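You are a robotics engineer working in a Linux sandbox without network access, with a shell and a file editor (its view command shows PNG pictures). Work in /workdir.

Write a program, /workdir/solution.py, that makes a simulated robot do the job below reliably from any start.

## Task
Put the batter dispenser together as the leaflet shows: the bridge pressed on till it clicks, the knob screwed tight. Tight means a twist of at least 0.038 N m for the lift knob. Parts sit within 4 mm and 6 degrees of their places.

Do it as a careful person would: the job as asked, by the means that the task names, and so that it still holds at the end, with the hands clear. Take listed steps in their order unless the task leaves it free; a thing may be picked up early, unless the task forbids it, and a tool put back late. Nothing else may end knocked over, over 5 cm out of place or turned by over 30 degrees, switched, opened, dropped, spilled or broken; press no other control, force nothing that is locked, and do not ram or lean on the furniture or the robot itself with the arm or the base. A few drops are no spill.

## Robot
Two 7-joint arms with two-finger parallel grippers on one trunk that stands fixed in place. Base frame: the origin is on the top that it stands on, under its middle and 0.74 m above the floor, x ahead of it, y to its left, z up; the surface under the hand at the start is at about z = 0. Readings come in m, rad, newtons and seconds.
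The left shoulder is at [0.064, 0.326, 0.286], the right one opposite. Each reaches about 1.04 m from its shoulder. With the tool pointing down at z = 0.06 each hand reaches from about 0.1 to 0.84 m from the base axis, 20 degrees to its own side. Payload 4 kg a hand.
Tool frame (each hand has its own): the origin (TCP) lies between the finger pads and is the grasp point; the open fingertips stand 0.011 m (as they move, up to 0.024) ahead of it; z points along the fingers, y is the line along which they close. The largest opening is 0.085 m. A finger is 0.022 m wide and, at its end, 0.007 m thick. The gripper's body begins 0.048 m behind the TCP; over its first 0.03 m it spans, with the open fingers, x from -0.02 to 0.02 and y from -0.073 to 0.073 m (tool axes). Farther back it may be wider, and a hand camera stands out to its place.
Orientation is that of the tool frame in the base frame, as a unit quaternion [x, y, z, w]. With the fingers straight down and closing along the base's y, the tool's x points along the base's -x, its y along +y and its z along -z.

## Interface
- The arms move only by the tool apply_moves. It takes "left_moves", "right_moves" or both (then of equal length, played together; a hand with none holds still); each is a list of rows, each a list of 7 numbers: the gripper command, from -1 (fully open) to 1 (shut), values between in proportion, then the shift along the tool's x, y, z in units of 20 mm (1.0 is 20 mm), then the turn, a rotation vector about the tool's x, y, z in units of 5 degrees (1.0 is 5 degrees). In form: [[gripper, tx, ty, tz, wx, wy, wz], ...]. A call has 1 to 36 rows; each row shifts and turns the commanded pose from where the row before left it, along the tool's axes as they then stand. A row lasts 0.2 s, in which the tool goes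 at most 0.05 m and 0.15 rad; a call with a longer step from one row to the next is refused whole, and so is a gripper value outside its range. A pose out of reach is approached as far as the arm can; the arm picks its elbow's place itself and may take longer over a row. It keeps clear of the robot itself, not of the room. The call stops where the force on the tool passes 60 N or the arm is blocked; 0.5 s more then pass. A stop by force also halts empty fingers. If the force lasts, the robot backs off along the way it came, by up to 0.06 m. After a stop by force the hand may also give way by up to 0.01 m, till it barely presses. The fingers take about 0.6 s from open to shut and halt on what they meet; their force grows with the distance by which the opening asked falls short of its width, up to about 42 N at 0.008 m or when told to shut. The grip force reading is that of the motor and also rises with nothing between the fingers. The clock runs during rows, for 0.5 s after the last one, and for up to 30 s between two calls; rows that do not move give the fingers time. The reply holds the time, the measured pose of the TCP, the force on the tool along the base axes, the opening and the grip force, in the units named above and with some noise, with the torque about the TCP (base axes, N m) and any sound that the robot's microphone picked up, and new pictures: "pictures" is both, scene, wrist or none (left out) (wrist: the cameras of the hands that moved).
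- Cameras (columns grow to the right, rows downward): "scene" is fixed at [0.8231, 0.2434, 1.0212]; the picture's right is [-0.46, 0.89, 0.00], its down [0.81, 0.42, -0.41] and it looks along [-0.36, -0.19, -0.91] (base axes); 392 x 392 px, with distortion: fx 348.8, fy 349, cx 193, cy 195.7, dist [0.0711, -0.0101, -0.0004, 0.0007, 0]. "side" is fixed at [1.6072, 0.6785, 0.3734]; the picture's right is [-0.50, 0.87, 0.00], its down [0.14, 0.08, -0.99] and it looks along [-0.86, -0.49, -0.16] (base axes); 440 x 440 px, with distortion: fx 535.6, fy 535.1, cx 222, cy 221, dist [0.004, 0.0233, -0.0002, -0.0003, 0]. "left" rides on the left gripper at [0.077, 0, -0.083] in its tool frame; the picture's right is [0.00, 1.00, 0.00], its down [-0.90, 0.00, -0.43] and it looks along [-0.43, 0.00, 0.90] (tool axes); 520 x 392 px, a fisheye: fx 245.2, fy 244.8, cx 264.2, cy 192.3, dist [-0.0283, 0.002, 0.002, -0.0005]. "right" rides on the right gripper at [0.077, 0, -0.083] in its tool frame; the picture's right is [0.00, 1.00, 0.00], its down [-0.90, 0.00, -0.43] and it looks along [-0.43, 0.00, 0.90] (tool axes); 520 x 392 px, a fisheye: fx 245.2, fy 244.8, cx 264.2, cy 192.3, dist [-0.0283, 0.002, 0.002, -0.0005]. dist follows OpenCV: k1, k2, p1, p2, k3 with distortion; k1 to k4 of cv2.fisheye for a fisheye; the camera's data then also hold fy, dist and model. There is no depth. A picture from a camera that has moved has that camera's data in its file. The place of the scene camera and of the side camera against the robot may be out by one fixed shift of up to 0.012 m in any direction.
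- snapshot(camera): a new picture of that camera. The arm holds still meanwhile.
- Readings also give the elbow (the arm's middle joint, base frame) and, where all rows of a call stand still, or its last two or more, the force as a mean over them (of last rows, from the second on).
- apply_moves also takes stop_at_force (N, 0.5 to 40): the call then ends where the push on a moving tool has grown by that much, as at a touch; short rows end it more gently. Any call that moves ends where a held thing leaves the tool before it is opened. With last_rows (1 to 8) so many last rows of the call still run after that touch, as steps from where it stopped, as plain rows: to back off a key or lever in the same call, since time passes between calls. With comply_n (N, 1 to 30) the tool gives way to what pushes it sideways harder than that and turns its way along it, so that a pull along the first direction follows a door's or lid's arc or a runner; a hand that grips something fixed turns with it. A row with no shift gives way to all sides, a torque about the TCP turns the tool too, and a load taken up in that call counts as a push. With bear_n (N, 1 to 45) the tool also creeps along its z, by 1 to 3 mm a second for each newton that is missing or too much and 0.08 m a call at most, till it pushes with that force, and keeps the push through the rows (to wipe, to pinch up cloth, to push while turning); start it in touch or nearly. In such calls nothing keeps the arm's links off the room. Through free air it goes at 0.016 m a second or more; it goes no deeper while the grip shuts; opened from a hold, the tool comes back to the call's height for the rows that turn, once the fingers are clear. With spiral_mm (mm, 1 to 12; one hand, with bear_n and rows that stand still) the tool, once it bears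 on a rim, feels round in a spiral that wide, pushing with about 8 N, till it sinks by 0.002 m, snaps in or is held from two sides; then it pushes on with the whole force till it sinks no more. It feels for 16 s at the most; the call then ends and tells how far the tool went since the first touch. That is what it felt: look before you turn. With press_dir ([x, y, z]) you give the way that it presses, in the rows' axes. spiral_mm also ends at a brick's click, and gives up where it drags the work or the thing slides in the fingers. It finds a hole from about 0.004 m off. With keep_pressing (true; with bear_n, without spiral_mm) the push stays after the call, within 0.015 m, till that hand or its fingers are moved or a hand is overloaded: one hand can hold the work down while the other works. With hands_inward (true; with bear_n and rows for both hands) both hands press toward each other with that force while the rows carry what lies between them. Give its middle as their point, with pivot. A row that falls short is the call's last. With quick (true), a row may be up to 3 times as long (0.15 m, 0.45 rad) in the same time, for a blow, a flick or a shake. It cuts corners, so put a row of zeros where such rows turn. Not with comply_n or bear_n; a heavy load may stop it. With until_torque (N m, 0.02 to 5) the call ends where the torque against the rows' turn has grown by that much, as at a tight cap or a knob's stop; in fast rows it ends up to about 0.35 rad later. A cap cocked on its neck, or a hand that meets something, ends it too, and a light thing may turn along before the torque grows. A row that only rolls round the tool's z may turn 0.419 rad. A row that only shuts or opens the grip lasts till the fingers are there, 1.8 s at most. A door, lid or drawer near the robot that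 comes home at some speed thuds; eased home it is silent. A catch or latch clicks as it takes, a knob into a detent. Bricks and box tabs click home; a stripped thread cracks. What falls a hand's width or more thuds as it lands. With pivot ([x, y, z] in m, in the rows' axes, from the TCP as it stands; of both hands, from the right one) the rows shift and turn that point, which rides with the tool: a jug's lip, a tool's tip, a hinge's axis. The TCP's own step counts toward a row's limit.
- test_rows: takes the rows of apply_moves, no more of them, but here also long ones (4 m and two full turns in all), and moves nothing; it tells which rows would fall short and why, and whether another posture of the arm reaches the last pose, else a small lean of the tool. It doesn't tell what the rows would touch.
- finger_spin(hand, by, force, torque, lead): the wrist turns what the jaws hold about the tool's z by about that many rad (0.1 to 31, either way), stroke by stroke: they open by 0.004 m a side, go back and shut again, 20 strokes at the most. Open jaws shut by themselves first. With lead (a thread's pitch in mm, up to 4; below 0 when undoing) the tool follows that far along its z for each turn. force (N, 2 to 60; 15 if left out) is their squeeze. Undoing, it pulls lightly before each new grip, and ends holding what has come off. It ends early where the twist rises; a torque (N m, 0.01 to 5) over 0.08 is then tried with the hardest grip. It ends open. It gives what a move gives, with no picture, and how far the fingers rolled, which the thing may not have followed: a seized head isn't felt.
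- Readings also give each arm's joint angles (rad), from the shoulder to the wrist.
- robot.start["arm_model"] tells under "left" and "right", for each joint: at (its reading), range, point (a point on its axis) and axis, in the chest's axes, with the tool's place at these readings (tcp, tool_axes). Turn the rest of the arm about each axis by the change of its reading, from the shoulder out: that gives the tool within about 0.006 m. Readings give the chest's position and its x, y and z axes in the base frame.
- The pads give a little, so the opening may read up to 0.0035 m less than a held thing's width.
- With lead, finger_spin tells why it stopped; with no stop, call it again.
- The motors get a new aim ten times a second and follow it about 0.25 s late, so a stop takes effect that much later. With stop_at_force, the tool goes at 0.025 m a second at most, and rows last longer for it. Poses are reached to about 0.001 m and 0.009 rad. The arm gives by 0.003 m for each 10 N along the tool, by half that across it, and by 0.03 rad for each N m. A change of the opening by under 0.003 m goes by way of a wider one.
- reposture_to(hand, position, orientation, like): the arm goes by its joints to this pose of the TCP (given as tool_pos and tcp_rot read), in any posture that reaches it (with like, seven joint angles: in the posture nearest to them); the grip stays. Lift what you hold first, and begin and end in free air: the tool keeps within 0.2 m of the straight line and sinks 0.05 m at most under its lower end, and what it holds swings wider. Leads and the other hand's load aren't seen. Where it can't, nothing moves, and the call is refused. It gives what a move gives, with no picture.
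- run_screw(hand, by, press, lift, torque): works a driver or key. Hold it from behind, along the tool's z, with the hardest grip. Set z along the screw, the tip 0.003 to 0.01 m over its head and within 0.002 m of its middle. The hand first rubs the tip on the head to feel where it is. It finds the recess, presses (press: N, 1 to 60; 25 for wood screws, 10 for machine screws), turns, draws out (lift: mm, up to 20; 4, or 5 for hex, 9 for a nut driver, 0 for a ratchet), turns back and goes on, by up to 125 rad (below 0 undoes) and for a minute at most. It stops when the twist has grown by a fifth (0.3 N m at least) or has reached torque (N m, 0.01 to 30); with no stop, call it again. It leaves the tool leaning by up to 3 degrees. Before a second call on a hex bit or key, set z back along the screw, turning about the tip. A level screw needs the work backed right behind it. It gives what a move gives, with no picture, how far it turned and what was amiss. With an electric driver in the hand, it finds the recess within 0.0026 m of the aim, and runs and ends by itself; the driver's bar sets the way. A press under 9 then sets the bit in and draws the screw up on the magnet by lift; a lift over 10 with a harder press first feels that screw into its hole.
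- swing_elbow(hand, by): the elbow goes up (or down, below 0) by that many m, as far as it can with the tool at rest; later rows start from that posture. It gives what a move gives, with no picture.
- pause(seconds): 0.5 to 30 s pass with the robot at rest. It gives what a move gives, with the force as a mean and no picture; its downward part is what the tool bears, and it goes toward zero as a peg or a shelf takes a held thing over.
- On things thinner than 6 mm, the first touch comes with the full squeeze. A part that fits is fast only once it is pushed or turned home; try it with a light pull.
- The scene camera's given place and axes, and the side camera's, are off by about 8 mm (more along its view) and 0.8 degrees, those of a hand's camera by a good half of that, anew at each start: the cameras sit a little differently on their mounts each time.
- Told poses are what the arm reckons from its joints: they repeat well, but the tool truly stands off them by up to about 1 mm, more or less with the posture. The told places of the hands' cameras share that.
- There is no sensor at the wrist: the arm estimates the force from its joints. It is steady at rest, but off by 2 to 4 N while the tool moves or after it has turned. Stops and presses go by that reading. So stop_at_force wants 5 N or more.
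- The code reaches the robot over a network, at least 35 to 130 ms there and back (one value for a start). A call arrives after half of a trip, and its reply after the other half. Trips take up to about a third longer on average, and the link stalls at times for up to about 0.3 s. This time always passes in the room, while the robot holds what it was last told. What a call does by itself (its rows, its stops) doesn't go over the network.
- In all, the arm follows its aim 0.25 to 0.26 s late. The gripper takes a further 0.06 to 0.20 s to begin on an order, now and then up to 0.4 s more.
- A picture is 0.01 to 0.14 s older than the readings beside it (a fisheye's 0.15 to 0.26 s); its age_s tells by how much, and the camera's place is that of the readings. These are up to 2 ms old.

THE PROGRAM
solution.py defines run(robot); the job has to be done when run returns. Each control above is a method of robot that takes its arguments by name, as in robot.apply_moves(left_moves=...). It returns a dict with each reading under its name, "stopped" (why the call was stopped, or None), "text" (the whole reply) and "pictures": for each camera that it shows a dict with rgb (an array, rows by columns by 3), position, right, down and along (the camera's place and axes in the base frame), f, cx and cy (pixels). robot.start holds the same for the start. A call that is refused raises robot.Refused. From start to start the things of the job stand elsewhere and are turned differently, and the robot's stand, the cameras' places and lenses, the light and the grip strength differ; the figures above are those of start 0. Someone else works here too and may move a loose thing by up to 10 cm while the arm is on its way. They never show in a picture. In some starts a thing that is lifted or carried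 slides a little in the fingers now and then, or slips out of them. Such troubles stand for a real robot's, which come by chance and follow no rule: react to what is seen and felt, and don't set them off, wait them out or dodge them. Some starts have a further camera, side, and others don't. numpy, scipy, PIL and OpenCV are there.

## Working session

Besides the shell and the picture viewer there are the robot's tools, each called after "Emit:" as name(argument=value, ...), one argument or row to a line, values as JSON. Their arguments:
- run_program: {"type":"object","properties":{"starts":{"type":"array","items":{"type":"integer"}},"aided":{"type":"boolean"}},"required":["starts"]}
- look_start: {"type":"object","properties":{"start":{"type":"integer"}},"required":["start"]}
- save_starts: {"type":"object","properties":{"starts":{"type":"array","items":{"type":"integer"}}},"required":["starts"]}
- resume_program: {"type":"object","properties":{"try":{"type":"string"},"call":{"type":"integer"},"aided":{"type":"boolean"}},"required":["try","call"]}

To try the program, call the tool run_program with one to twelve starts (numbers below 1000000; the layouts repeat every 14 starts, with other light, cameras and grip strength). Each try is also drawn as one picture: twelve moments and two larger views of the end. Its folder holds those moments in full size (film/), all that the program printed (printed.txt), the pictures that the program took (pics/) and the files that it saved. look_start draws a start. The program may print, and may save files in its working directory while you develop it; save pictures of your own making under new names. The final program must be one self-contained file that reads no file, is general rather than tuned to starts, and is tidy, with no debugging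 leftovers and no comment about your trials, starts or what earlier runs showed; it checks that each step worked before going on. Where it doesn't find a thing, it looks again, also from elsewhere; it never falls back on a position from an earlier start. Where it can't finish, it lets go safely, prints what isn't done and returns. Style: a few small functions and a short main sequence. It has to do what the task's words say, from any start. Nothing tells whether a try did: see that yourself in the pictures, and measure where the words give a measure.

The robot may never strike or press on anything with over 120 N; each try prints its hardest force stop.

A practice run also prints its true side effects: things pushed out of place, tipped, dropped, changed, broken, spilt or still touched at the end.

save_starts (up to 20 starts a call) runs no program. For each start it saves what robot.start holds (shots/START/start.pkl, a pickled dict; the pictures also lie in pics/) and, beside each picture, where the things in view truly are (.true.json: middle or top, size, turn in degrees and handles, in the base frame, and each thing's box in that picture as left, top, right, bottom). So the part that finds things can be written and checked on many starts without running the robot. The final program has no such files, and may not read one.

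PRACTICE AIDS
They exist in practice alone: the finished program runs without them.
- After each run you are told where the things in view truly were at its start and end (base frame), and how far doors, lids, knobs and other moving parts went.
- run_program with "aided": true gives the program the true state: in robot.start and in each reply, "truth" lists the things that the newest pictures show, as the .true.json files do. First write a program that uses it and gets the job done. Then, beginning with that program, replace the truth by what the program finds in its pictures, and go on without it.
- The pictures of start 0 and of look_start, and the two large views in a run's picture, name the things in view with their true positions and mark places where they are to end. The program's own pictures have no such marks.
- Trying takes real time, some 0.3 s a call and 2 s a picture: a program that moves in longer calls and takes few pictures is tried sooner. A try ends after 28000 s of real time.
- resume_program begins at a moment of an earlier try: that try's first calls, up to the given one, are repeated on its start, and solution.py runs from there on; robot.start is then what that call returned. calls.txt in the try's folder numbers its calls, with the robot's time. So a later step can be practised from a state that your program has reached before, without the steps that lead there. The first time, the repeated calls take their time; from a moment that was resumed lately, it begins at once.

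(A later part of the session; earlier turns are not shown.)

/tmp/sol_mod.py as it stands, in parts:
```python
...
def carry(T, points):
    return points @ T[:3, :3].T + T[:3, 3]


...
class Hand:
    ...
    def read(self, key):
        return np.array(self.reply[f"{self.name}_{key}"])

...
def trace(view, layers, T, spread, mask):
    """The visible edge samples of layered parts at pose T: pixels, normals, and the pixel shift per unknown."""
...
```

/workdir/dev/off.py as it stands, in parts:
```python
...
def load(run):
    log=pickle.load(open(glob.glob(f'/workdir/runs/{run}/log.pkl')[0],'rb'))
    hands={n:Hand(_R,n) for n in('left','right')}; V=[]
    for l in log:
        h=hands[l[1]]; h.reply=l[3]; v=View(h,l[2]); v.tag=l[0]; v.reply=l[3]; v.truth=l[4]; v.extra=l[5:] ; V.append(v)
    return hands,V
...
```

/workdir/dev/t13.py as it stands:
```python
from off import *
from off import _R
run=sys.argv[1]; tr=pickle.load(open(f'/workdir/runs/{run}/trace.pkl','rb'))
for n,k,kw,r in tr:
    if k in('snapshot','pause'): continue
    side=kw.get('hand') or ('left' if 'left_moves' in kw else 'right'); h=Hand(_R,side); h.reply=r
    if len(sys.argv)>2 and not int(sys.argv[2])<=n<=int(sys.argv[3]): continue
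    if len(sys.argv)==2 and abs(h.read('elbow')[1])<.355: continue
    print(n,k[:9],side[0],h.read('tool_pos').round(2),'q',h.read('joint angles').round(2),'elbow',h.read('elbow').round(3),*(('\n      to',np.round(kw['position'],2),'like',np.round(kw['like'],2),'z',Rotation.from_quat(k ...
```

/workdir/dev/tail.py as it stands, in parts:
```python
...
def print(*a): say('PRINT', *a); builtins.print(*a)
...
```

```bash
cd /workdir; dev/dq 027_start40 160 | grep -v '^stuck' | head -100; dev/dq 027_start36 160 | tail -22
```

```text
== cup from call 54
plan cup right cost 1.5 tilt 0
gripped cup #66 199s r [ 0.4952 -0.1229  0.033 ] F [-0.8  0.5  1.1] M -0.060 w 0.0505 27.8 true [0.496, -0.124, 0.015] [0.0, 0.03] -38.0 0
   #69 204s apply_moves gripped cup heard: thud | stopped in row 8 (right hand): the held thing left the tool; the commanded pose is now the measured one
PRINT Trying again: the cup slipped out.
far cup #79 v19 0.89 err(0.6 -1.0 0.0) tilt 0.0/0
near cup #79 v19 0.91 err(0.7 -1.0 -1.1) tilt 1.5/0
plan cup right cost 2.0 tilt 0
plan cup right cost 1.3 tilt 0
gripped cup #91 241s r [ 0.5006 -0.1352  0.0324] F [-2.  -0.7 -0.2] M 0.040 w 0.0493 27.5 true [0.5, -0.136, 0.015] [0.0, 0.03] -65.0 0
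in hand cup #101 v23 0.85 err(-1.0 -0.6 -0.1) tilt 0.4/0 d [ 0.1 -0.4  0.1] [-0.   0.3 -0. ]
   #103 271s apply_moves locate stand heard: thud | stopped in row 28 (right hand): the held thing left the tool; the commanded pose is now the measured one
PRINT Trying again: the cup slipped out.
seat cup #115 v25 0.81 err(1.1 0.3 -0.3) tilt 0.5/2
plan cup right cost 4.0 tilt 15
plan cup right cost 4.8 tilt 15
gripped cup #130 326s r [0.2015 0.2237 0.0459] F [-0.5 -0.9 -0.3] M -0.050 w 0.0505 27.8 true [0.204, 0.227, 0.028] [0.012, 0.044] 172.0 2
in hand cup #140 v29 0.86 err(-0.2 0.4 2.9) tilt 0.2/2 d [ 1.2  0.4 -2.8] [-0.   0.3 -0. ]
down cup #143 356s r [0.2026 0.224  0.0451] F [-0.9 -0.3  1.5] M -0.230 w 0.0499 26.7 true [0.206, 0.226, 0.027] [0.012, 0.042] 152.0 0 off [0.8 0.6 2.1]
seat cup #155 v31 0.79 err(0.3 -0.7 -1.3) tilt 0.9/0
== hoop from call 155
plan hoop left cost 1.4 tilt 15
gripped hoop #169 403s l [0.7208 0.0812 0.0362] F [-1.1 -1.4 -0.6] M -0.070 w 0.0279 28.4 true [0.69, 0.136, 0.017] [0.0, 0.034] -147.0 0
in hand hoop #179 v35 0.77 err(-0.7 -0.7 0.6 -0.4d) tilt 0.4/0 d [-1.6 -0.6  5.5] [-0.4  0.2  0.3]
PRINT Trying again: the hoop does not go in.
in hand hoop #213 v37 0.77 err(-0.1 -0.9 0.1 -0.4d) tilt 0.5/1 d [-1.2  0.1  4. ] [-0.2 -0.1 -0.1]
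down hoop #219 479s l [0.2866 0.2183 0.1872] F [-0.7  1.8  0.8] M 0.200 w 0.0279 28.2 true [0.224, 0.223, 0.157] [0.14, 0.175] -91.0 0 off [-0.5 -0.3  0.2]
seat hoop #230 v39 0.82 err(0.0 -0.4 0.0 -0.3d) tilt 1.0/1
== hopper from call 230
plan hopper right cost 2.1 tilt 0
gripped hopper #244 523s r [ 0.6845 -0.1386  0.128 ] F [ 2.3 -0.7  0.4] M -0.100 w 0.0037 24.3 true [0.731, -0.127, 0.06] [-0.001, 0.121] 6.0 1
   #246 527s apply_moves gripped hopper heard: thud
PRINT Trying again: the hopper slipped out.
far hopper #256 v43 0.84 ERR[-0. -1.  0.] lean 63/63
near hopper #256 v43 0.86 ERR[ 0. -1.  1.] lean 63/63
plan hopper right cost 7.2 tilt 28
plan hopper right cost 6.8 tilt 28
locate hopper #262 v44 0.65 ERR[0. 1. 1.] lean 63/63
gripped hopper #270 576s r [ 0.6181 -0.0616  0.0611] F [-0.1  1.1  0.6] M -0.280 w 0.0043 25.1 true [0.674, -0.119, 0.035] [-0.061, 0.13] 39.0 63
   REFUSED reposture_to gripped hopper it found no way there; nothing moved {'position': array([0.29, 0.24, 0.44]), 'like': array([ 0.96,  0.78, -0.  ,  0.7 , -
   REFUSED reposture_to gripped hopper it found no way there; nothing moved {'position': array([ 0.38, -0.27,  0.5 ]), 'like': array([ 0.19,  0.07, -0.  ,  1.16
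PRINT Trying again: the right arm found no way.
   REFUSED reposture_to gripped hopper it found no way there; nothing moved {'position': array([ 0.41, -0.1 ,  0.44]), 'like': array([ 0.87,  0.59, -0.  ,  1.62
   REFUSED reposture_to gripped hopper it found no way there; nothing moved {'position': array([ 0.38, -0.27,  0.5 ]), 'like': array([ 0.19,  0.07, -0.  ,  1.16
PRINT Trying again: the right arm found no way.
   REFUSED reposture_to gripped hopper it found no way there; nothing moved {'position': array([0.24, 0.22, 0.44]), 'like': array([ 1.  ,  0.86, -0.  ,  0.55, -
   REFUSED reposture_to gripped hopper it found no way there; nothing moved {'position': array([ 0.38, -0.27,  0.5 ]), 'like': array([ 0.19,  0.07, -0.  ,  1.16
PRINT Trying again: the right arm found no way.
put hopper #276 606s r [ 0.4888 -0.0493  0.1285] F [ 2.3 -0.5 -1.9] M 0.020 w 0.0043 25.0 true [0.46, -0.087, 0.06] [-0.001, 0.121] -19.0 1 off [-1.1  0.2  0.9]
plan hopper right cost 1.9 tilt 15
plan hopper right cost 0.6 tilt 0
gripped hopper #293 644s r [ 0.5076 -0.0878  0.1269] F [-3.2 -0.1 -1.2] M 0.010 w 0.0043 25.4 true [0.461, -0.088, 0.06] [0.0, 0.12] -17.0 0
in hand hopper #303 v49 0.90 err(-0.3 -0.4 2.0) tilt 0.7/1 d [-0.5 -2.6 -0.3] [ 0.2 -0.5  0. ]
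down hopper #306 682s r [0.1713 0.1911 0.1794] F [ 0.1  0.2 -2. ] M 0.010 w 0.0043 25.3 true [0.208, 0.223, 0.113] [0.052, 0.174] -155.0 1 off [ 0.1 -0.   0.6]
seat hopper #318 v51 0.88 err(-1.5 -0.9 1.1) tilt 0.6/1
== rod from call 318
plan rod right cost 1.0 tilt 0
gripped rod #333 729s r [ 0.3134 -0.0554  0.1625] F [ 0.8  0.7 -2.4] M 0.080 w 0.0059 26.5 true [0.314, -0.056, 0.096] [0.008, 0.184] 152.0 0
in hand rod #343 v55 0.84 err(-0.9 -0.7 1.1) tilt 0.4/0 d [0.8 0.4 0. ] [ 0.  -0.2  0. ]
down rod #346 770s r [0.2087 0.2258 0.2123] F [-0.9  0.1 -0.3] M -0.090 w 0.0059 26.1 true [0.209, 0.225, 0.145] [0.057, 0.233] -70.0 1 off [-0.2  1.4  1.3]
seat rod #358 v57 0.66 err(0.3 -0.4 1.6) tilt 0.4/1
== spring from call 358
plan spring right cost 1.0 tilt 0
gripped spring #373 824s r [ 0.2765 -0.0357  0.0727] F [-0.3 -2.8 -0.2] M -0.130 w 0.0127 27.9 true [0.277, -0.036, 0.045] [0.026, 0.063] 152.0 1
in hand spring #383 v61 0.87 err(-1.3 -1.4 0.6) tilt 0.4/1 d [1.5 0.1 0.2] [-0.1 -0.1 -0. ]
down spring #388 860s r [0.2059 0.2244 0.2509] F [ 0.6 -0.5 -0.3] M 0.120 w 0.0127 27.5 true [0.207, 0.224, 0.223] [0.204, 0.241] -77.0 0 off [-0.1  0.4 -3.3]
seat spring #402 v63 0.84 err(-0.5 -0.8 2.7) tilt 0.1/1
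== bridge from call 402
plan bridge right cost 1.0 tilt 0
gripped bridge #417 921s r [0.4437 0.0504 0.0419] F [ 0.7 -0.4 -0.9] M -0.030 w 0.022 27.8 true [0.444, 0.05, 0.014] [0.0, 0.027] -155.0 0
in hand bridge #427 v67 0.90 err(-0.8 -0.6 1.6 -0.2d) tilt 0.3/0 d [ 1.3  0.4 -1.4] [-0.1  0.   5.1]
down bridge #432 949s r [0.2053 0.2241 0.2447] F [-0.5  1.3  1.1] M 0.040 w 0.0217 27.4 true [0.206, 0.224, 0.217] [0.203, 0.231] 86.0 1 off [ 0.3  0.3 -3.4]
down bridge #434 957s r [0.2052 0.2242 0.2054] F [ 3.7 -2.5 -0.4] M -0.100 w 0.0217 27.7 true [0.207, 0.224, 0.178] [0.164, 0.191] 86.0 1 off [-0.1 -0.   1.3]
seat bridge #446 v69 0.88 err(-0.5 -0.1 1.0 0.7d) tilt 0.6/1
== knob from call 446
plan knob right cost 123.7 tilt 0
plan knob left cost -0.0 tilt 0
gripped knob #460 1004s l [ 0.2402 -0.0163  0.0601] F [-0.5 -2.3 -0.2] M 0.040 w 0.0301 27.6 true [0.24, -0.016, 0.04] [0.026, 0.054] 152.0 0
put knob #466 1037s l [0.3993 0.0709 0.033 ] F [-3.  -0.4  1.7] M 0.020 w 0.0291 28.4 true [0.4, 0.071, 0.014] [0.0, 0.028] 11.0 0 off [-0.7  0.9 -1. ]
plan knob right cost 123.7 tilt 0
plan knob left cost 0.0 tilt 0
gripped knob #483 1065s l [0.3987 0.0711 0.0336] F [-0.1  0.6  0.4] M -0.070 w 0.0291 27.3 true [0.4, 0.071, 0.014] [0.0, 0.028] 11.0 0
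put knob #490 1090s l [0.4007 0.0699 0.0334] F [ 0.6 -2.   0.1] M -0.050 w 0.0291 27.8 true [0.402, 0.07, 0.014] [0.0, 0.028] 10.0 0 off [ 0.7 -0.1 -0.6]
plan knob right cost 123.7 tilt 0
plan knob left cost 0.0 tilt 0
locate knob #499 v74 0.69 err(-0.4 -0.5 0.0) tilt 0.0/0
gripped knob #507 1118s l [0.4007 0.07   0.0342] F [ 1.6  0.7 -1. ] M 0.120 w 0.0291 28.1 true [0.402, 0.07, 0.014] [0.0, 0.028] 10.0 0
   #512 1128s apply_moves gripped knob heard: thud | stopped in row 4 (left hand): the held thing left the tool; the commanded pose is now the measured one
PRINT Trying again: the knob slipped out.
far knob #523 v77 0.91 err(0.2 -0.0 0.0) tilt 0.0/0
near knob #523 v77 0.95 err(0.4 0.2 5.8) tilt 2.8/0
plan knob right cost 127.9 tilt 0
plan knob left cost 0.2 tilt 0
gripped knob #537 1168s l [0.4009 0.07   0.0338] F [-1.5 -1.1  1.3] M -0.100 w 0.0288 27.7 true [0.402, 0.07, 0.014] [0.0, 0.028] 15.0 0
put knob #544 1197s l [0.3998 0.0692 0.0339] F [ 2.   0.5 -2.5] M 0.080 w 0.0288 27.2 true [0.399, 0.069, 0.014] [0.0, 0.028] -75.0 0 off [-0.2 -0.8 -0.1]
plan knob right cost 126.8 tilt 0
plan knob left cost 0.3 tilt 0
gripped knob #561 1229s l [0.4004 0.0692 0.034 ] F [ 0.2  1.2 -0.2] M -0.050 w 0.0288 27.5 true [0.399, 0.069, 0.014] [0.0, 0.028] -75.0 0
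put knob #567 1262s l [0.4004 0.0706 0.034 ] F [ 0.9 -1.2 -0.6] M 0.090 w 0.0288 27.4 true [0.401, 0.07, 0.014] [0.0, 0.028] 105.0 0 off [0.4 0.6 0. ]
plan knob right cost 125.4 tilt 0
in hand bridge #284 v49 0.87 err(-0.7 -0.3 0.3 0.8d) tilt 0.3/0 d [-0.3 -0.2  0.2] [-0.   0.2 -0. ]
down bridge #289 597s l [ 0.2334 -0.0025  0.2461] F [ 1.2 -1.2 -0.5] M -0.030 w 0.022 33.7 true [0.234, -0.003, 0.218] [0.204, 0.231] -55.0 0 off [ 0.1 -0.4 -3.
down bridge #291 604s l [ 0.2339 -0.0025  0.2057] F [-1.1  0.5  0.8] M -0.070 w 0.022 34.3 true [0.234, -0.002, 0.177] [0.164, 0.191] -55.0 1 off [ 0.  -0.2 -0.
seat bridge #302 v51 0.85 err(-0.8 -0.2 0.4 0.2d) tilt 0.3/1
== knob from call 302
plan knob left cost 3.1 tilt 0
gripped knob #316 643s l [ 0.3294 -0.2534  0.0598] F [-1.  -0.2  0.2] M -0.080 w 0.0299 33.6 true [0.33, -0.254, 0.04] [0.026, 0.054] -60.0 0
in hand knob #326 v55 0.86 err(-0.8 -1.3 0.7) tilt 0.0/0 d [-0.2 -0.2  0. ] [ 0. -0. -0.]
on tip knob #329 666s l [ 0.2337 -0.0034  0.2649] F [-0.2  1.6  1.1] M 0.180 w 0.0299 34.1 true [0.234, -0.003, 0.245] [0.231, 0.259] 80.0 0
gripped rod #339 688s r [ 0.2396 -0.0127  0.2068] F [-1.4  1.9  2.5] M -0.280 w 0.0055 32.2 true [0.234, -0.002, 0.145] [0.057, 0.233] -54.0 0
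rolled knob #340 696s l [ 0.2335 -0.0033  0.2641] F [-0.7 -1.2  3.7] M 0.360 w 0.0299 34.1 true [0.234, -0.003, 0.244] [0.23, 0.258] 154.0 1
pulled knob #341 698s l [ 0.2332 -0.0029  0.2651] F [ 0.7 -2.2 -5.2] M 0.370 w 0.0299 33.5 true [0.233, -0.003, 0.245] [0.231, 0.259] 154.0 0
   #343 761s finger_spin pulled knob fingers rolled: 13.963 | strokes: 5
spun knob #343 761s l [ 0.2331 -0.0026  0.2625] F [ 2.5 -3.4 -2.1] M 0.590 w 0.0444 0.1 true [0.234, -0.003, 0.242] [0.228, 0.256] 76.0 0
   #344 832s finger_spin spun knob fingers rolled: 15.708 | strokes: 6
spun knob #344 832s l [ 0.2329 -0.0024  0.2622] F [ 1.8 -4.  -1.9] M 0.530 w 0.0444 0.1 true [0.234, -0.003, 0.24] [0.225, 0.254] -104.0 0
   #345 858s finger_spin spun knob fingers rolled: 2.513 | strokes: 3 | stopped: the twist at the wrist rose to the torque asked for
spun knob #345 858s l [ 0.2334 -0.0024  0.2626] F [ 1.7 -2.4 -1.7] M 0.400 w 0.0444 0.1 true [0.234, -0.002, 0.239] [0.225, 0.253] 103.0 0
   #347 872s finger_spin spun knob fingers rolled: 0.035 | strokes: 2 | stopped: the twist at the wrist rose to the torque asked for
spun knob #347 872s l [ 0.2339 -0.0026  0.263 ] F [ 1.4 -2.5 -2.3] M 0.330 w 0.0444 0.1 true [0.233, -0.003, 0.239] [0.225, 0.253] 95.0 1
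skew -0.03928629948993305 {'name': 'guide bridge', 'centre': [0.233, -0.002, 0.177], 'size': [0.111, 0.021, 0.027], 'yaw': -55.0, 'tilt': 1, 'foot_top_z': [0.16
END #363 909s cpu 57
```

```bash
cd /workdir; dev/dq 027_start40 160 | sed -n '/#567/,$p' | head -24;  dev/dq 027_start40 170 | grep 'stuck hoop' | head -12; cd dev;  python t21.py 027_start28 027_start31 027_start33 027_start34 027_start36 027_start40 | cut -c1-150 | awk '{k=$1 $2; c[k]++; if (c[k]<5) print}'
```

```text
put knob #567 1262s l [0.4004 0.0706 0.034 ] F [ 0.9 -1.2 -0.6] M 0.090 w 0.0288 27.4 true [0.401, 0.07, 0.014] [0.0, 0.028] 105.0 0 off [0.4 0.6 0. ]
plan knob right cost 125.4 tilt 0
plan knob left cost 0.2 tilt 0
gripped knob #584 1295s l [0.4012 0.0716 0.034 ] F [-2.4 -1.2  0.7] M 0.010 w 0.0301 28.2 true [0.401, 0.07, 0.014] [0.0, 0.028] 105.0 0
put knob #591 1322s l [0.4003 0.0697 0.0331] F [-1.9 -0.8  0. ] M 0.070 w 0.0295 27.3 true [0.401, 0.069, 0.014] [0.0, 0.028] 142.0 0 off [ 0.3 -0.3 -0.9]
plan knob right cost 125.5 tilt 0
gripped knob #609 1360s r [0.4003 0.0693 0.0339] F [-1.4  2.6 -0.6] M -0.010 w 0.0295 28.1 true [0.401, 0.069, 0.014] [0.0, 0.028] 142.0 0
in hand knob #619 v87 0.82 err(-0.5 -0.1 0.3) tilt 0.2/0 d [-0.2 -0.5 -0. ] [ 0.  -0.3 -0. ]
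on tip knob #623 1379s r [0.2042 0.2232 0.2648] F [-1.  -0.9  1.6] M 0.010 w 0.0295 27.3 true [0.205, 0.223, 0.245] [0.231, 0.259] 165.0 1
   REFUSED reposture_to on tip knob it found no way there; nothing moved {'position': array([0.15, 0.13, 0.27]), 'like': array([ 1.71,  0.9 ,  0.  ,  1.76,  0.4
   REFUSED reposture_to on tip knob it found no way there; nothing moved {'position': array([0.15, 0.13, 0.27]), 'like': array([ 1.71,  0.9 ,  0.  ,  1.76,  0.4
PRINT Trying again: the left arm found no way.
put knob #631 1406s r [0.4003 0.0701 0.1997] F [-0.6 -0.9 -1.1] M -0.040 w 0.0291 27.3 true [0.403, 0.069, 0.18] [0.159, 0.202] -63.0 23 off [  0.3   0.6 165.7]
plan knob right cost 127.2 tilt 0
plan knob right cost 0.1 tilt 0
locate knob #640 v88 0.50 ERR[-55. -30. -78.] lean 90/63
PRINT Trying again: the knob is not where it was.
far knob #651 v90 0.51 ERR[-18.  -9. -78.] lean 90/63
near knob #651 v90 0.57 ERR[ 79. -26. -74.] lean 4/63
anywhere knob #677 v98 0.67 ERR[  19. -144.  -78.] lean 90/63
plan knob left cost 15.6 tilt 45
locate knob #683 v99 0.54 ERR[ 52.  -8. -78.] lean 90/63
PRINT Trying again: the knob is not where it was.
far knob #694 v101 0.83 ERR[  80. -329.  -78.] lean 90/63
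stuck hoop #182 429s l [0.2848 0.2182 0.193 ] F [ 0.5  3.1 -2.8] M 0.020 w 0.0279 27.8 true [0.222, 0.225, 0.163] [0.145, 0.181] -92.0 0 off [-0.6 -0.5 10.2]
stuck hoop #185 432s l [0.2848 0.2184 0.1932] F [-1.2 -2.9 -0.4] M -0.020 w 0.0279 27.7 true [0.222, 0.225, 0.163] [0.146, 0.181] -92.0 0 off [-0.6 -0.3 10.4]
stuck hoop #188 435s l [0.285  0.2188 0.195 ] F [-1.9 -2.   0.5] M 0.010 w 0.0279 27.4 true [0.223, 0.225, 0.165] [0.148, 0.182] -92.0 0 off [-0.5 -1.4 12.2]
stuck hoop #191 438s l [0.2851 0.218  0.1969] F [ 0.2 -2.7 -1.6] M 0.020 w 0.0279 28.4 true [0.223, 0.225, 0.167] [0.149, 0.185] -92.0 1 off [-0.3  0.8 14.1]
stuck hoop #194 441s l [0.2861 0.2182 0.1991] F [-4.8  0.5 -2.6] M 0.150 w 0.0279 27.7 true [0.223, 0.225, 0.169] [0.152, 0.186] -92.0 0 off [-0.8 -0.4 16.3]
stuck hoop #197 444s l [0.2861 0.2182 0.203 ] F [-3.  -2.7 -2.1] M -0.040 w 0.0279 27.9 true [0.224, 0.225, 0.172] [0.155, 0.19] -92.0 0 off [ 2.2 -0.5 20.2]
stuck hoop #200 448s l [0.2863 0.2187 0.2017] F [-3.4 -4.4 -1.6] M -0.100 w 0.0279 27.4 true [0.224, 0.225, 0.172] [0.154, 0.189] -92.0 1 off [ 0.8 -3.  18.9]
stuck hoop #203 452s l [0.2861 0.2179 0.1976] F [ 2.4  2.1 -0.7] M 0.170 w 0.0279 28.0 true [0.224, 0.224, 0.168] [0.15, 0.185] -92.0 0 off [ 0.8  2.2 14.8]
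stuck hoop #216 471s l [0.2869 0.2182 0.2226] F [ 1.6  1.3 -1.5] M 0.020 w 0.0279 28.2 true [0.224, 0.223, 0.193] [0.175, 0.21] -91.0 0 off [-0.2 -0.4 35.6]
027_start28 spring 252 apply_mov step [ 0.4  0.1  0.5 -0.5  5. ] total [-0.3 -0.1  0.6 -0.8  4. ] z 0.295 None
027_start28 knob 357 reposture step [ 0.2 -0.1 -0.2  2.4 12. ] total [ 0.8  0.1 -0.3  2.1 12. ] z 0.344 None
027_start28 knob 358 apply_mov step [ 0.4 -0.4 -0.4  1.   3. ] total [ 1.2 -0.2 -0.7  3.1 15. ] z 0.339 stopped in row 1 (left hand): 
027_start28 knob 361 apply_mov step [-0.7  1.7 -5.1  4.6  7. ] total [ 1.   1.5 -5.9  7.7 22. ] z 0.300 None
027_start28 knob 364 apply_mov step [-0.4 -0.5  0.5  0.8 -4. ] total [ 0.8  1.2 -5.5  8.5 18. ] z 0.318 None
027_start31 knob 337 apply_mov step [-0.5 -0.3  0.  -0.2  4. ] total [ 0.2 -1.3 -0.3 -0.3  4. ] z 0.303 None
027_start31 knob 340 apply_mov step [ 1.1  2.  -0.7 -3.7 16. ] total [ 1.3  0.7 -1.2 -4.1 21. ] z 0.299 None
027_start31 knob 343 apply_mov step [-0.1 -0.   0.9  0.  -3. ] total [ 1.7  0.1 -0.8 -5.1 18. ] z 0.317 None
027_start33 cup 75 apply_mov step [-56.9   0.7 205.3 -32.1   0. ] total [-56.8   0.1 205.4 -32.3   0. ] z 0.259 stopped in row 4 (left hand): 
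027_start33 hopper 213 apply_mov step [ 0.6 26.  97.4  1.9 13. ] total [ 0.6 26.  97.4  1.9 13. ] z 0.244 None
027_start33 hopper 282 reposture step [ 0.8  0.3  0.8 -3.  -7. ] total [ 0.5  0.2  0.8 -3.1 -7. ] z 0.436 None
027_start33 hopper 289 apply_mov step [ 0.7 -0.1  0.2  0.4 -5. ] total [  0.5   0.2   1.2  -2.7 -12. ] z 0.336 None
027_start34 cup 103 reposture step [-97.4 -25.7 282.7  28.5   0. ] total [-96.9 -25.8 282.6  28.6   0. ] z 0.344 stopped (right hand): the held
027_start36 rod 188 apply_mov step [-0.2 -0.2 -0.7 -0.1  4. ] total [-0.4 -0.5 -0.4  0.1  4. ] z 0.464 None
027_start36 rod 189 reposture step [ 0.1 -0.1  1.   0.5 -4. ] total [-0.3 -0.6  0.6  0.5  0. ] z 0.464 None
027_start40 cup 69 apply_mov step [ -3.8  14.4 311.4 -27.5   0. ] total [ -3.8  12.9 311.  -27.4   0. ] z 0.344 stopped in row 8 (right hand):
027_start40 cup 103 apply_mov step [ 1.2  1.  69.8 -1.1  2. ] total [ 0.7 -0.7 69.7 -1.1  2. ] z 0.115 stopped in row 28 (right hand)
027_start40 cup 135 apply_mov step [-0.4  0.3 -0.4 -3.6  0. ] total [ 0.1  0.1 -0.3 -4.4  0. ] z 0.244 None
027_start40 hoop 173 reposture step [-1.1 -0.6  6.5 -0.3  1. ] total [-1.  -0.3  6.3 -0.4  1. ] z 0.348 None
027_start40 hoop 180 apply_mov step [-1.  -0.4  4.3  0.3  0. ] total [-2.   0.  10.4  0.   0. ] z 0.247 None
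027_start40 hopper 246 apply_mov step [ 15.1 -43.6 189.5   7.9  55. ] total [ 15.5 -43.9 190.2   8.   55. ] z 0.298 None
027_start40 hopper 274 reposture step [ -0.6   1.3  -1.6 -28.4 -54. ] total [ -0.8   2.3   0.1 -29.5 -55. ] z 0.438 None
027_start40 hopper 275 apply_mov step [ 0.3 -0.2  0.5  0.1 -7. ] total [ -0.5   2.1   0.6 -29.3 -62. ] z 0.176 None
027_start40 rod 337 reposture step [ 0.3 -1.1  1.2  6.3  3. ] total [ 0.5 -0.5  0.9  6.3  3. ] z 0.464 None
027_start40 bridge 420 apply_mov step [ 0.5  0.4 -0.5 -4.9  0. ] total [ 0.5  0.8  0.2 -4.8  0. ] z 0.351 None
027_start40 bridge 432 apply_mov step [-0.3  0.2 -0.3 -2.5  1. ] total [ 1.2  0.2 -0.2 -7.4  1. ] z 0.245 None
027_start40 knob 465 apply_mov step [ 0.   0.2 -1.6 10.6  0. ] total [ 0.  -0.1 -1.6 10.2  0. ] z 0.084 None
027_start40 knob 512 apply_mov step [  1.    0.7 207.3   4.7   0. ] total [  1.3   0.1 207.4   4.7   0. ] z 0.242 stopped in row 4 (left hand): 
027_start40 knob 589 apply_mov step [-0.8 -0.1 -1.5 -8.   0. ] total [-1.  -0.8 -1.  -7.9  0. ] z 0.084 None
027_start40 knob 629 reposture step [ 3.8  0.3 -0.2  6.2 22. ] total [ 3.4  0.  -0.2  6.  23. ] z 0.344 None
```

View /workdir/runs/027_start34/film.png

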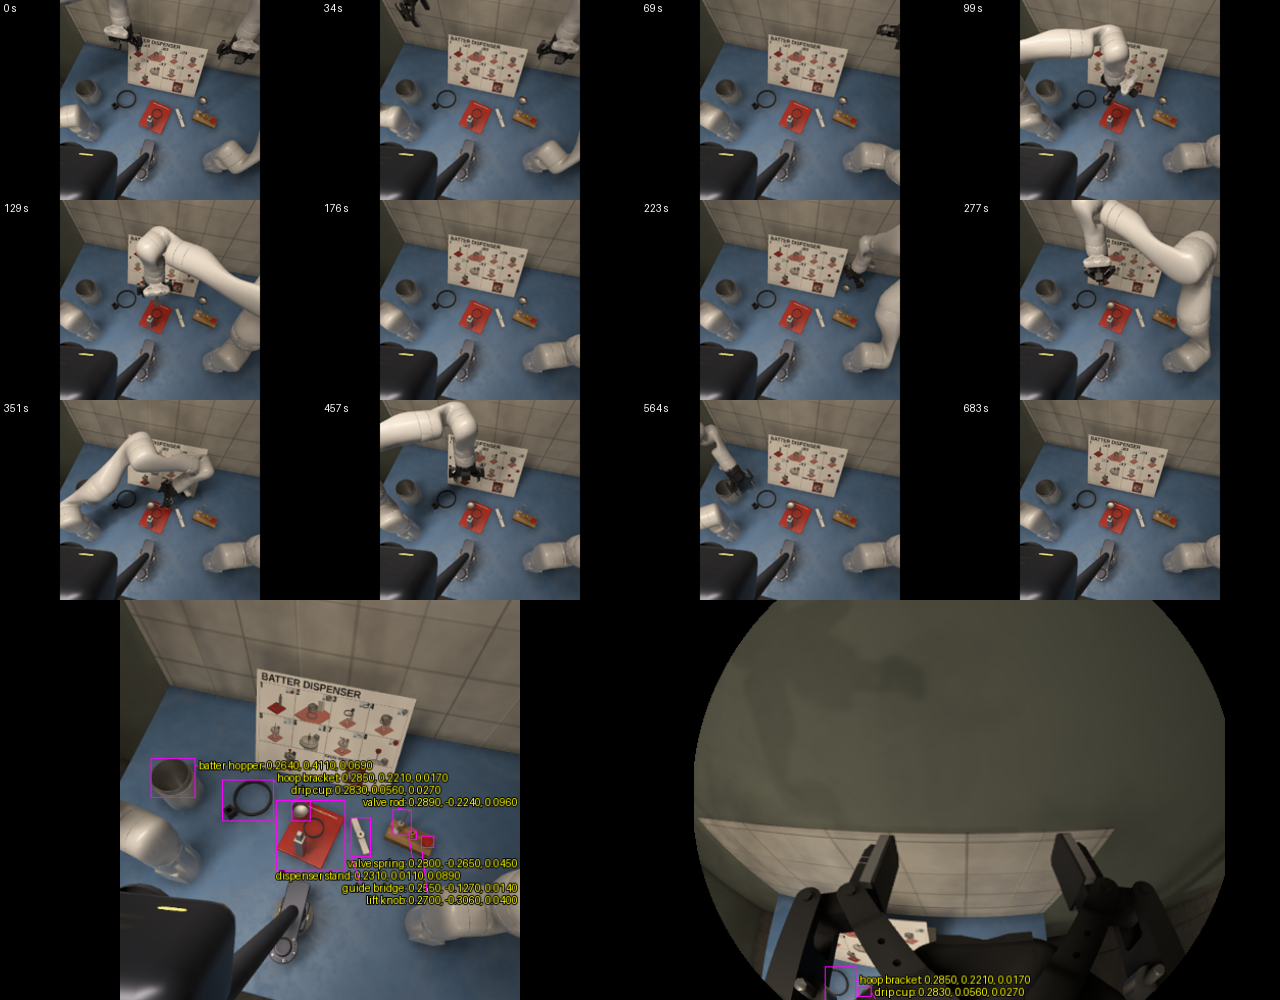

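```bash
cd /workdir/dev; cat > t24.py <<'E'
from off import *
from off import _R
run,side,name,a,b=sys.argv[1:6]; tr=pickle.load(open(f'/workdir/runs/{run}/trace.pkl','rb')); T={}
for n,k,kw,r in tr:
    seen=False
    for t in r.get('truth') or []:
        m={'bracket':'hoop'}.get(t['name'].split()[-1],t['name'].split()[-1]); T[m]=t; seen|=m==name
    if not int(a)<=n<=int(b) or k=='snapshot': continue
    h=Hand(_R,side); h.reply=r; t=T[name]
    print(n,k[:9],'%.1f'%r['t'],h.read('tool_pos').round(3),'w',h.read('grip_width'),h.read('grasp_force'),'rel',(carry(inv(h.pose),np.array(t['centre']))*1000).round(0),t['centre'],t['tilt'],seen,len(kw.get(side+'_moves',[])),(r['stopped'] or '')[:50])
E
python t24.py 027_start33 left rod 316 329; python t24.py 027_start33 left cup 70 76;  python t24.py 027_start33 left cup 99 112; python t24.py 027_start33 left hopper 212 215; python t24.py 027_start40 left hoop 169 181
```

```text
316 apply_mov 671.9 [ 0.338 -0.162  0.162] w 0.006 21.3 rel [-0. -0. 66.] [0.338, -0.162, 0.096] 0 True 1 
317 apply_mov 673.3 [ 0.337 -0.163  0.203] w 0.0064 0.1 rel [-0. -1. 81.] [0.338, -0.162, 0.122] 0 True 4 
318 apply_mov 674.3 [ 0.338 -0.163  0.262] w 0.006 21.7 rel [-0. -0. 95.] [0.338, -0.162, 0.167] 0 True 2 
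319 apply_mov 676.3 [ 0.313 -0.12   0.464] w 0.006 21.9 rel [-0. -1. 94.] [0.316, -0.123, 0.37] 3 True 7 
320 reposture 680.1 [0.179 0.119 0.464] w 0.006 21.6 rel [-0.  0. 94.] [0.179, 0.119, 0.37] 0 True 0 
321 apply_mov 684.7 [0.179 0.118 0.364] w 0.006 21.6 rel [ 0. -1. 95.] [0.179, 0.118, 0.269] 0 True 4 
322 pause 685.8 [0.179 0.118 0.364] w 0.006 22.1 rel [-1. -0. 94.] [0.179, 0.119, 0.27] 0 True 0 
324 apply_mov 687.6 [0.279 0.052 0.364] w 0.006 20.9 rel [-1.  0. 94.] [0.28, 0.052, 0.27] 0 True 5 
325 pause 688.6 [0.279 0.052 0.364] w 0.006 21.6 rel [-0.  1. 94.] [0.279, 0.052, 0.27] 0 True 0 
327 apply_mov 690.1 [0.213 0.059 0.365] w 0.0056 21.3 rel [ 0. -0. 97.] [0.212, 0.058, 0.268] 1 True 3 
328 apply_mov 695.3 [0.213 0.058 0.26 ] w 0.0056 21.7 rel [ 0. -0. 97.] [0.212, 0.057, 0.163] 1 True 22 stopped in row 22 (left hand): the force on the to
329 apply_mov 696.2 [0.213 0.058 0.265] w 0.0056 21.7 rel [ 0. -0. 97.] [0.212, 0.057, 0.168] 1 True 1 
70 apply_mov 207.9 [ 0.171 -0.107  0.034] w 0.0504 22.5 rel [-1.  1. 20.] [0.174, -0.104, 0.015] 0 True 1 
71 apply_mov 209.1 [ 0.171 -0.107  0.054] w 0.0504 22.9 rel [-2.  0. 19.] [0.173, -0.104, 0.035] 0 True 3 
72 apply_mov 210.2 [ 0.164 -0.12   0.112] w 0.0504 22.4 rel [-1.  0. 20.] [0.166, -0.117, 0.093] 0 True 3 
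73 apply_mov 212.4 [ 0.165 -0.119  0.344] w 0.0504 22.9 rel [-1.  0. 19.] [0.167, -0.116, 0.325] 0 True 8 
74 reposture 214.8 [ 0.21  -0.008  0.344] w 0.0504 22.8 rel [-1.  0. 20.] [0.214, -0.006, 0.325] 0 True 0 
75 apply_mov 219.0 [ 0.211 -0.008  0.259] w 0.0 16.4 rel [-58.   1. 225.] [0.214, -0.006, 0.027] 0 True 4 stopped in row 4 (left hand): the held thing left 
76 apply_mov 220.2 [ 0.211 -0.008  0.259] w 0.02 0.0 rel [-58.   1. 225.] [0.214, -0.006, 0.027] 0 True 1 
99 apply_mov 261.4 [ 0.212 -0.012  0.04 ] w 0.05 22.5 rel [ 2.  1. 14.] [0.215, -0.007, 0.027] 0 True 1 
100 apply_mov 262.4 [ 0.212 -0.011  0.061] w 0.0496 0.1 rel [-3. -0. 34.] [0.214, -0.006, 0.027] 0 True 2 
101 apply_mov 263.4 [ 0.206 -0.024  0.118] w 0.0491 20.3 rel [-3.  0. 34.] [0.208, -0.019, 0.085] 0 True 2 
102 apply_mov 265.7 [ 0.206 -0.024  0.345] w 0.0491 20.5 rel [-3.  0. 34.] [0.208, -0.019, 0.311] 0 True 8 
103 reposture 268.0 [ 0.21  -0.008  0.344] w 0.0491 21.2 rel [-3. -0. 34.] [0.216, -0.005, 0.31] 1 True 0 
104 apply_mov 272.5 [ 0.211 -0.007  0.244] w 0.0491 20.6 rel [-3.  0. 34.] [0.217, -0.005, 0.21] 1 True 4 
105 pause 273.6 [ 0.211 -0.007  0.244] w 0.0491 20.9 rel [-3.  1. 35.] [0.217, -0.005, 0.21] 1 True 0 
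107 apply_mov 275.1 [0.157 0.1   0.244] w 0.0491 20.5 rel [-3.  0. 34.] [0.163, 0.103, 0.21] 1 True 4 
108 pause 276.1 [0.158 0.1   0.244] w 0.0491 20.5 rel [-3.  1. 34.] [0.164, 0.102, 0.21] 1 True 0 
110 apply_mov 277.6 [0.207 0.058 0.244] w 0.0491 20.8 rel [-3. -0. 35.] [0.212, 0.061, 0.21] 1 True 3 
111 apply_mov 282.6 [0.206 0.058 0.142] w 0.0 12.9 rel [-22.   1. 113.] [0.213, 0.06, 0.027] 0 True 28 stopped in row 22 (left hand): the held thing left
112 apply_mov 283.8 [0.206 0.058 0.142] w 0.02 0.0 rel [-22.   1. 113.] [0.213, 0.06, 0.027] 0 True 1 
212 apply_mov 487.3 [0.379 0.442 0.134] w 0.0043 20.1 rel [  1. -48.  65.] [0.38, 0.49, 0.069] 0 True 1 
213 apply_mov 490.3 [0.38  0.441 0.244] w 0.0 16.8 rel [  2. -22. 162.] [0.381, 0.464, 0.082] 13 True 12 
214 apply_mov 491.3 [0.38  0.441 0.244] w 0.02 0.2 rel [  2. -22. 162.] [0.381, 0.464, 0.082] 13 True 1 
215 apply_mov 493.4 [0.379 0.441 0.305] w 0.02 0.1 rel [  2. -22. 223.] [0.381, 0.464, 0.082] 13 True 7 
169 apply_mov 402.8 [0.721 0.081 0.036] w 0.0279 28.4 rel [ -1. -63.  20.] [0.69, 0.136, 0.017] 0 True 1 
170 apply_mov 403.9 [0.721 0.081 0.057] w 0.0279 27.4 rel [ -1. -63.  21.] [0.69, 0.136, 0.037] 0 True 2 
171 apply_mov 405.1 [0.707 0.073 0.114] w 0.0279 27.6 rel [ -1. -63.  20.] [0.677, 0.128, 0.095] 0 True 3 
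172 apply_mov 407.3 [0.672 0.092 0.347] w 0.0279 28.0 rel [ -1. -62.  20.] [0.641, 0.147, 0.328] 0 True 8 
173 reposture 411.7 [0.344 0.187 0.348] w 0.0279 28.5 rel [ -2. -63.  26.] [0.281, 0.194, 0.322] 1 True 0 
174 apply_mov 416.3 [0.343 0.187 0.246] w 0.0279 27.7 rel [ -3. -62.  26.] [0.281, 0.193, 0.22] 0 True 4 
175 pause 417.4 [0.343 0.187 0.246] w 0.0279 27.8 rel [ -3. -63.  26.] [0.281, 0.193, 0.221] 0 True 0 
177 apply_mov 418.9 [0.223 0.193 0.247] w 0.0279 27.7 rel [ -3. -63.  26.] [0.161, 0.199, 0.221] 0 True 4 
178 pause 420.0 [0.224 0.192 0.247] w 0.0279 27.6 rel [ -2. -62.  26.] [0.162, 0.199, 0.221] 0 True 0 
180 apply_mov 421.4 [0.286 0.219 0.247] w 0.0279 27.8 rel [ -3. -63.  30.] [0.223, 0.226, 0.217] 0 True 3 
181 apply_mov 422.8 [0.285 0.218 0.228] w 0.0279 27.9 rel [ -4. -62.  31.] [0.223, 0.225, 0.197] 0 True 4 
```

```bash
cd /workdir/dev; python t13.py 027_start40 270 275; grep -m2 REFUSED ../runs/027_start40/dev.txt | cut -c60-400; python - <<'E'
import pickle,numpy as np
for s in range(14):
    d=pickle.load(open(f'/workdir/shots/{s}/start.pkl','rb')); print(s,d['left_elbow'],d['left_tool_pos'],d['right_elbow'],d['right_tool_pos'])
import glob
for f in sorted(glob.glob('/workdir/runs/02[57]*/trace.pkl')):
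    r=pickle.load(open(f,'rb'))[0][3]; print(f[14:26],r['left_elbow'],r['right_elbow'])
E
```

```text
270 apply_mov r [ 0.62 -0.06  0.06] q [0.73 0.85 0.04 1.64 1.08 0.58 1.58] elbow [ 0.3   -0.123  0.562]
271 apply_mov r [ 0.62 -0.06  0.17] q [ 0.65  0.68 -0.1   1.57  0.92  0.79  1.86] elbow [ 0.273 -0.176  0.615]
272 apply_mov r [ 0.58 -0.05  0.22] q [ 0.68  0.58 -0.14  1.57  0.86  0.9   1.89] elbow [ 0.242 -0.19   0.638]
273 apply_mov r [ 0.58 -0.05  0.44] q [ 0.64  0.45 -0.24  1.07  0.69  1.4   2.33] elbow [ 0.209 -0.227  0.666]
274 reposture r [ 0.47 -0.06  0.44] q [ 0.18  0.59 -0.39  0.76 -0.22  1.92  2.  ] elbow [ 0.288 -0.294  0.637] 
      to [ 0.47 -0.06  0.44] like [ 0.36  0.81 -0.    1.17 -0.37  1.49  2.35] z [-0.28  0.31 -0.91]
275 apply_mov r [ 0.49 -0.05  0.18] q [ 0.17  0.85 -0.39  1.16 -0.13  1.45  2.17] elbow [ 0.371 -0.282  0.565]
e; nothing moved {'position': array([0.29, 0.24, 0.44]), 'like': array([ 0.96,  0.78, -0.  ,  0.7 , -0.48,  1.56,  1.36])} [0.639, 0.447, -0.236, 1.066, 0.689, 1.405, 2.328]
e; nothing moved {'position': array([ 0.38, -0.27,  0.5 ]), 'like': array([ 0.19,  0.07, -0.  ,  1.16, -0.  ,  1.91, -0.19])} [0.639, 0.447, -0.236, 1.066, 0.689, 1.405, 2.328]
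0 [0.2939, 0.5331, 0.5712] [0.4698, 0.2731, 0.2822] [0.1348, -0.3051, 0.699] [0.3648, -0.092, 0.3595]
1 [0.1878, 0.4361, 0.6719] [0.4632, 0.2836, 0.3576] [0.2172, -0.288, 0.6739] [0.452, -0.0842, 0.3178]
2 [0.1161, 0.3342, 0.703] [0.406, 0.2152, 0.3646] [0.2239, -0.3311, 0.674] [0.4412, -0.131, 0.2581]
3 [0.259, 0.4151, 0.6471] [0.4988, 0.2156, 0.2951] [0.174, -0.365, 0.689] [0.4195, -0.1905, 0.285]
4 [0.276, 0.4421, 0.6292] [0.4967, 0.2201, 0.293] [0.201, -0.3391, 0.682] [0.4389, -0.1371, 0.3317]
5 [0.1509, 0.3461, 0.696] [0.4182, 0.1913, 0.3283] [0.1768, -0.4179, 0.6808] [0.4098, -0.2087, 0.3412]
6 [0.162, 0.343, 0.6941] [0.4211, 0.1845, 0.3025] [0.1851, -0.4159, 0.6789] [0.4134, -0.2019, 0.3384]
7 [0.2221, 0.353, 0.6739] [0.4358, 0.1461, 0.264] [0.1871, -0.3612, 0.6859] [0.4262, -0.1728, 0.2975]
8 [0.1659, 0.409, 0.6849] [0.4575, 0.2928, 0.3521] [0.221, -0.327, 0.6749] [0.4434, -0.1227, 0.2767]
9 [0.2399, 0.2429, 0.656] [0.459, 0.0186, 0.3659] [0.185, -0.2878, 0.6859] [0.4213, -0.4644, 0.2669]
10 [0.1788, 0.3661, 0.6881] [0.42, 0.187, 0.2828] [0.195, -0.365, 0.6831] [0.4257, -0.1746, 0.2739]
11 [0.1689, 0.335, 0.692] [0.4262, 0.1721, 0.3026] [0.2151, -0.3268, 0.677] [0.4427, -0.1243, 0.2888]
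12 [0.247, 0.2628, 0.6571] [0.5393, 0.3633, 0.2898] [0.1601, -0.2618, 0.689] [0.3741, -0.043, 0.3065]
13 [0.1919, 0.3171, 0.685] [0.439, 0.1343, 0.308] [0.194, -0.3593, 0.684] [0.4288, -0.1657, 0.2922]
025_start23/ [0.1009, 0.3201, 0.7051] [0.264, -0.339, 0.6539]
025_start27/ [0.0999, 0.3219, 0.7049] [0.115, -0.3501, 0.7029]
027_start28/ [0.2041, 0.441, 0.665] [0.2321, -0.306, 0.6691]
027_start31/ [0.2641, 0.3652, 0.652] [0.1681, -0.3609, 0.691]
027_start33/ [0.1849, 0.4151, 0.678] [0.2029, -0.345, 0.681]
027_start34/ [0.103, 0.3249, 0.7041] [0.2249, -0.4821, 0.642]
027_start36/ [0.1788, 0.3591, 0.6889] [0.1591, -0.2719, 0.691]
027_start40/ [0.0999, 0.3177, 0.7053] [0.1581, -0.247, 0.687]
```

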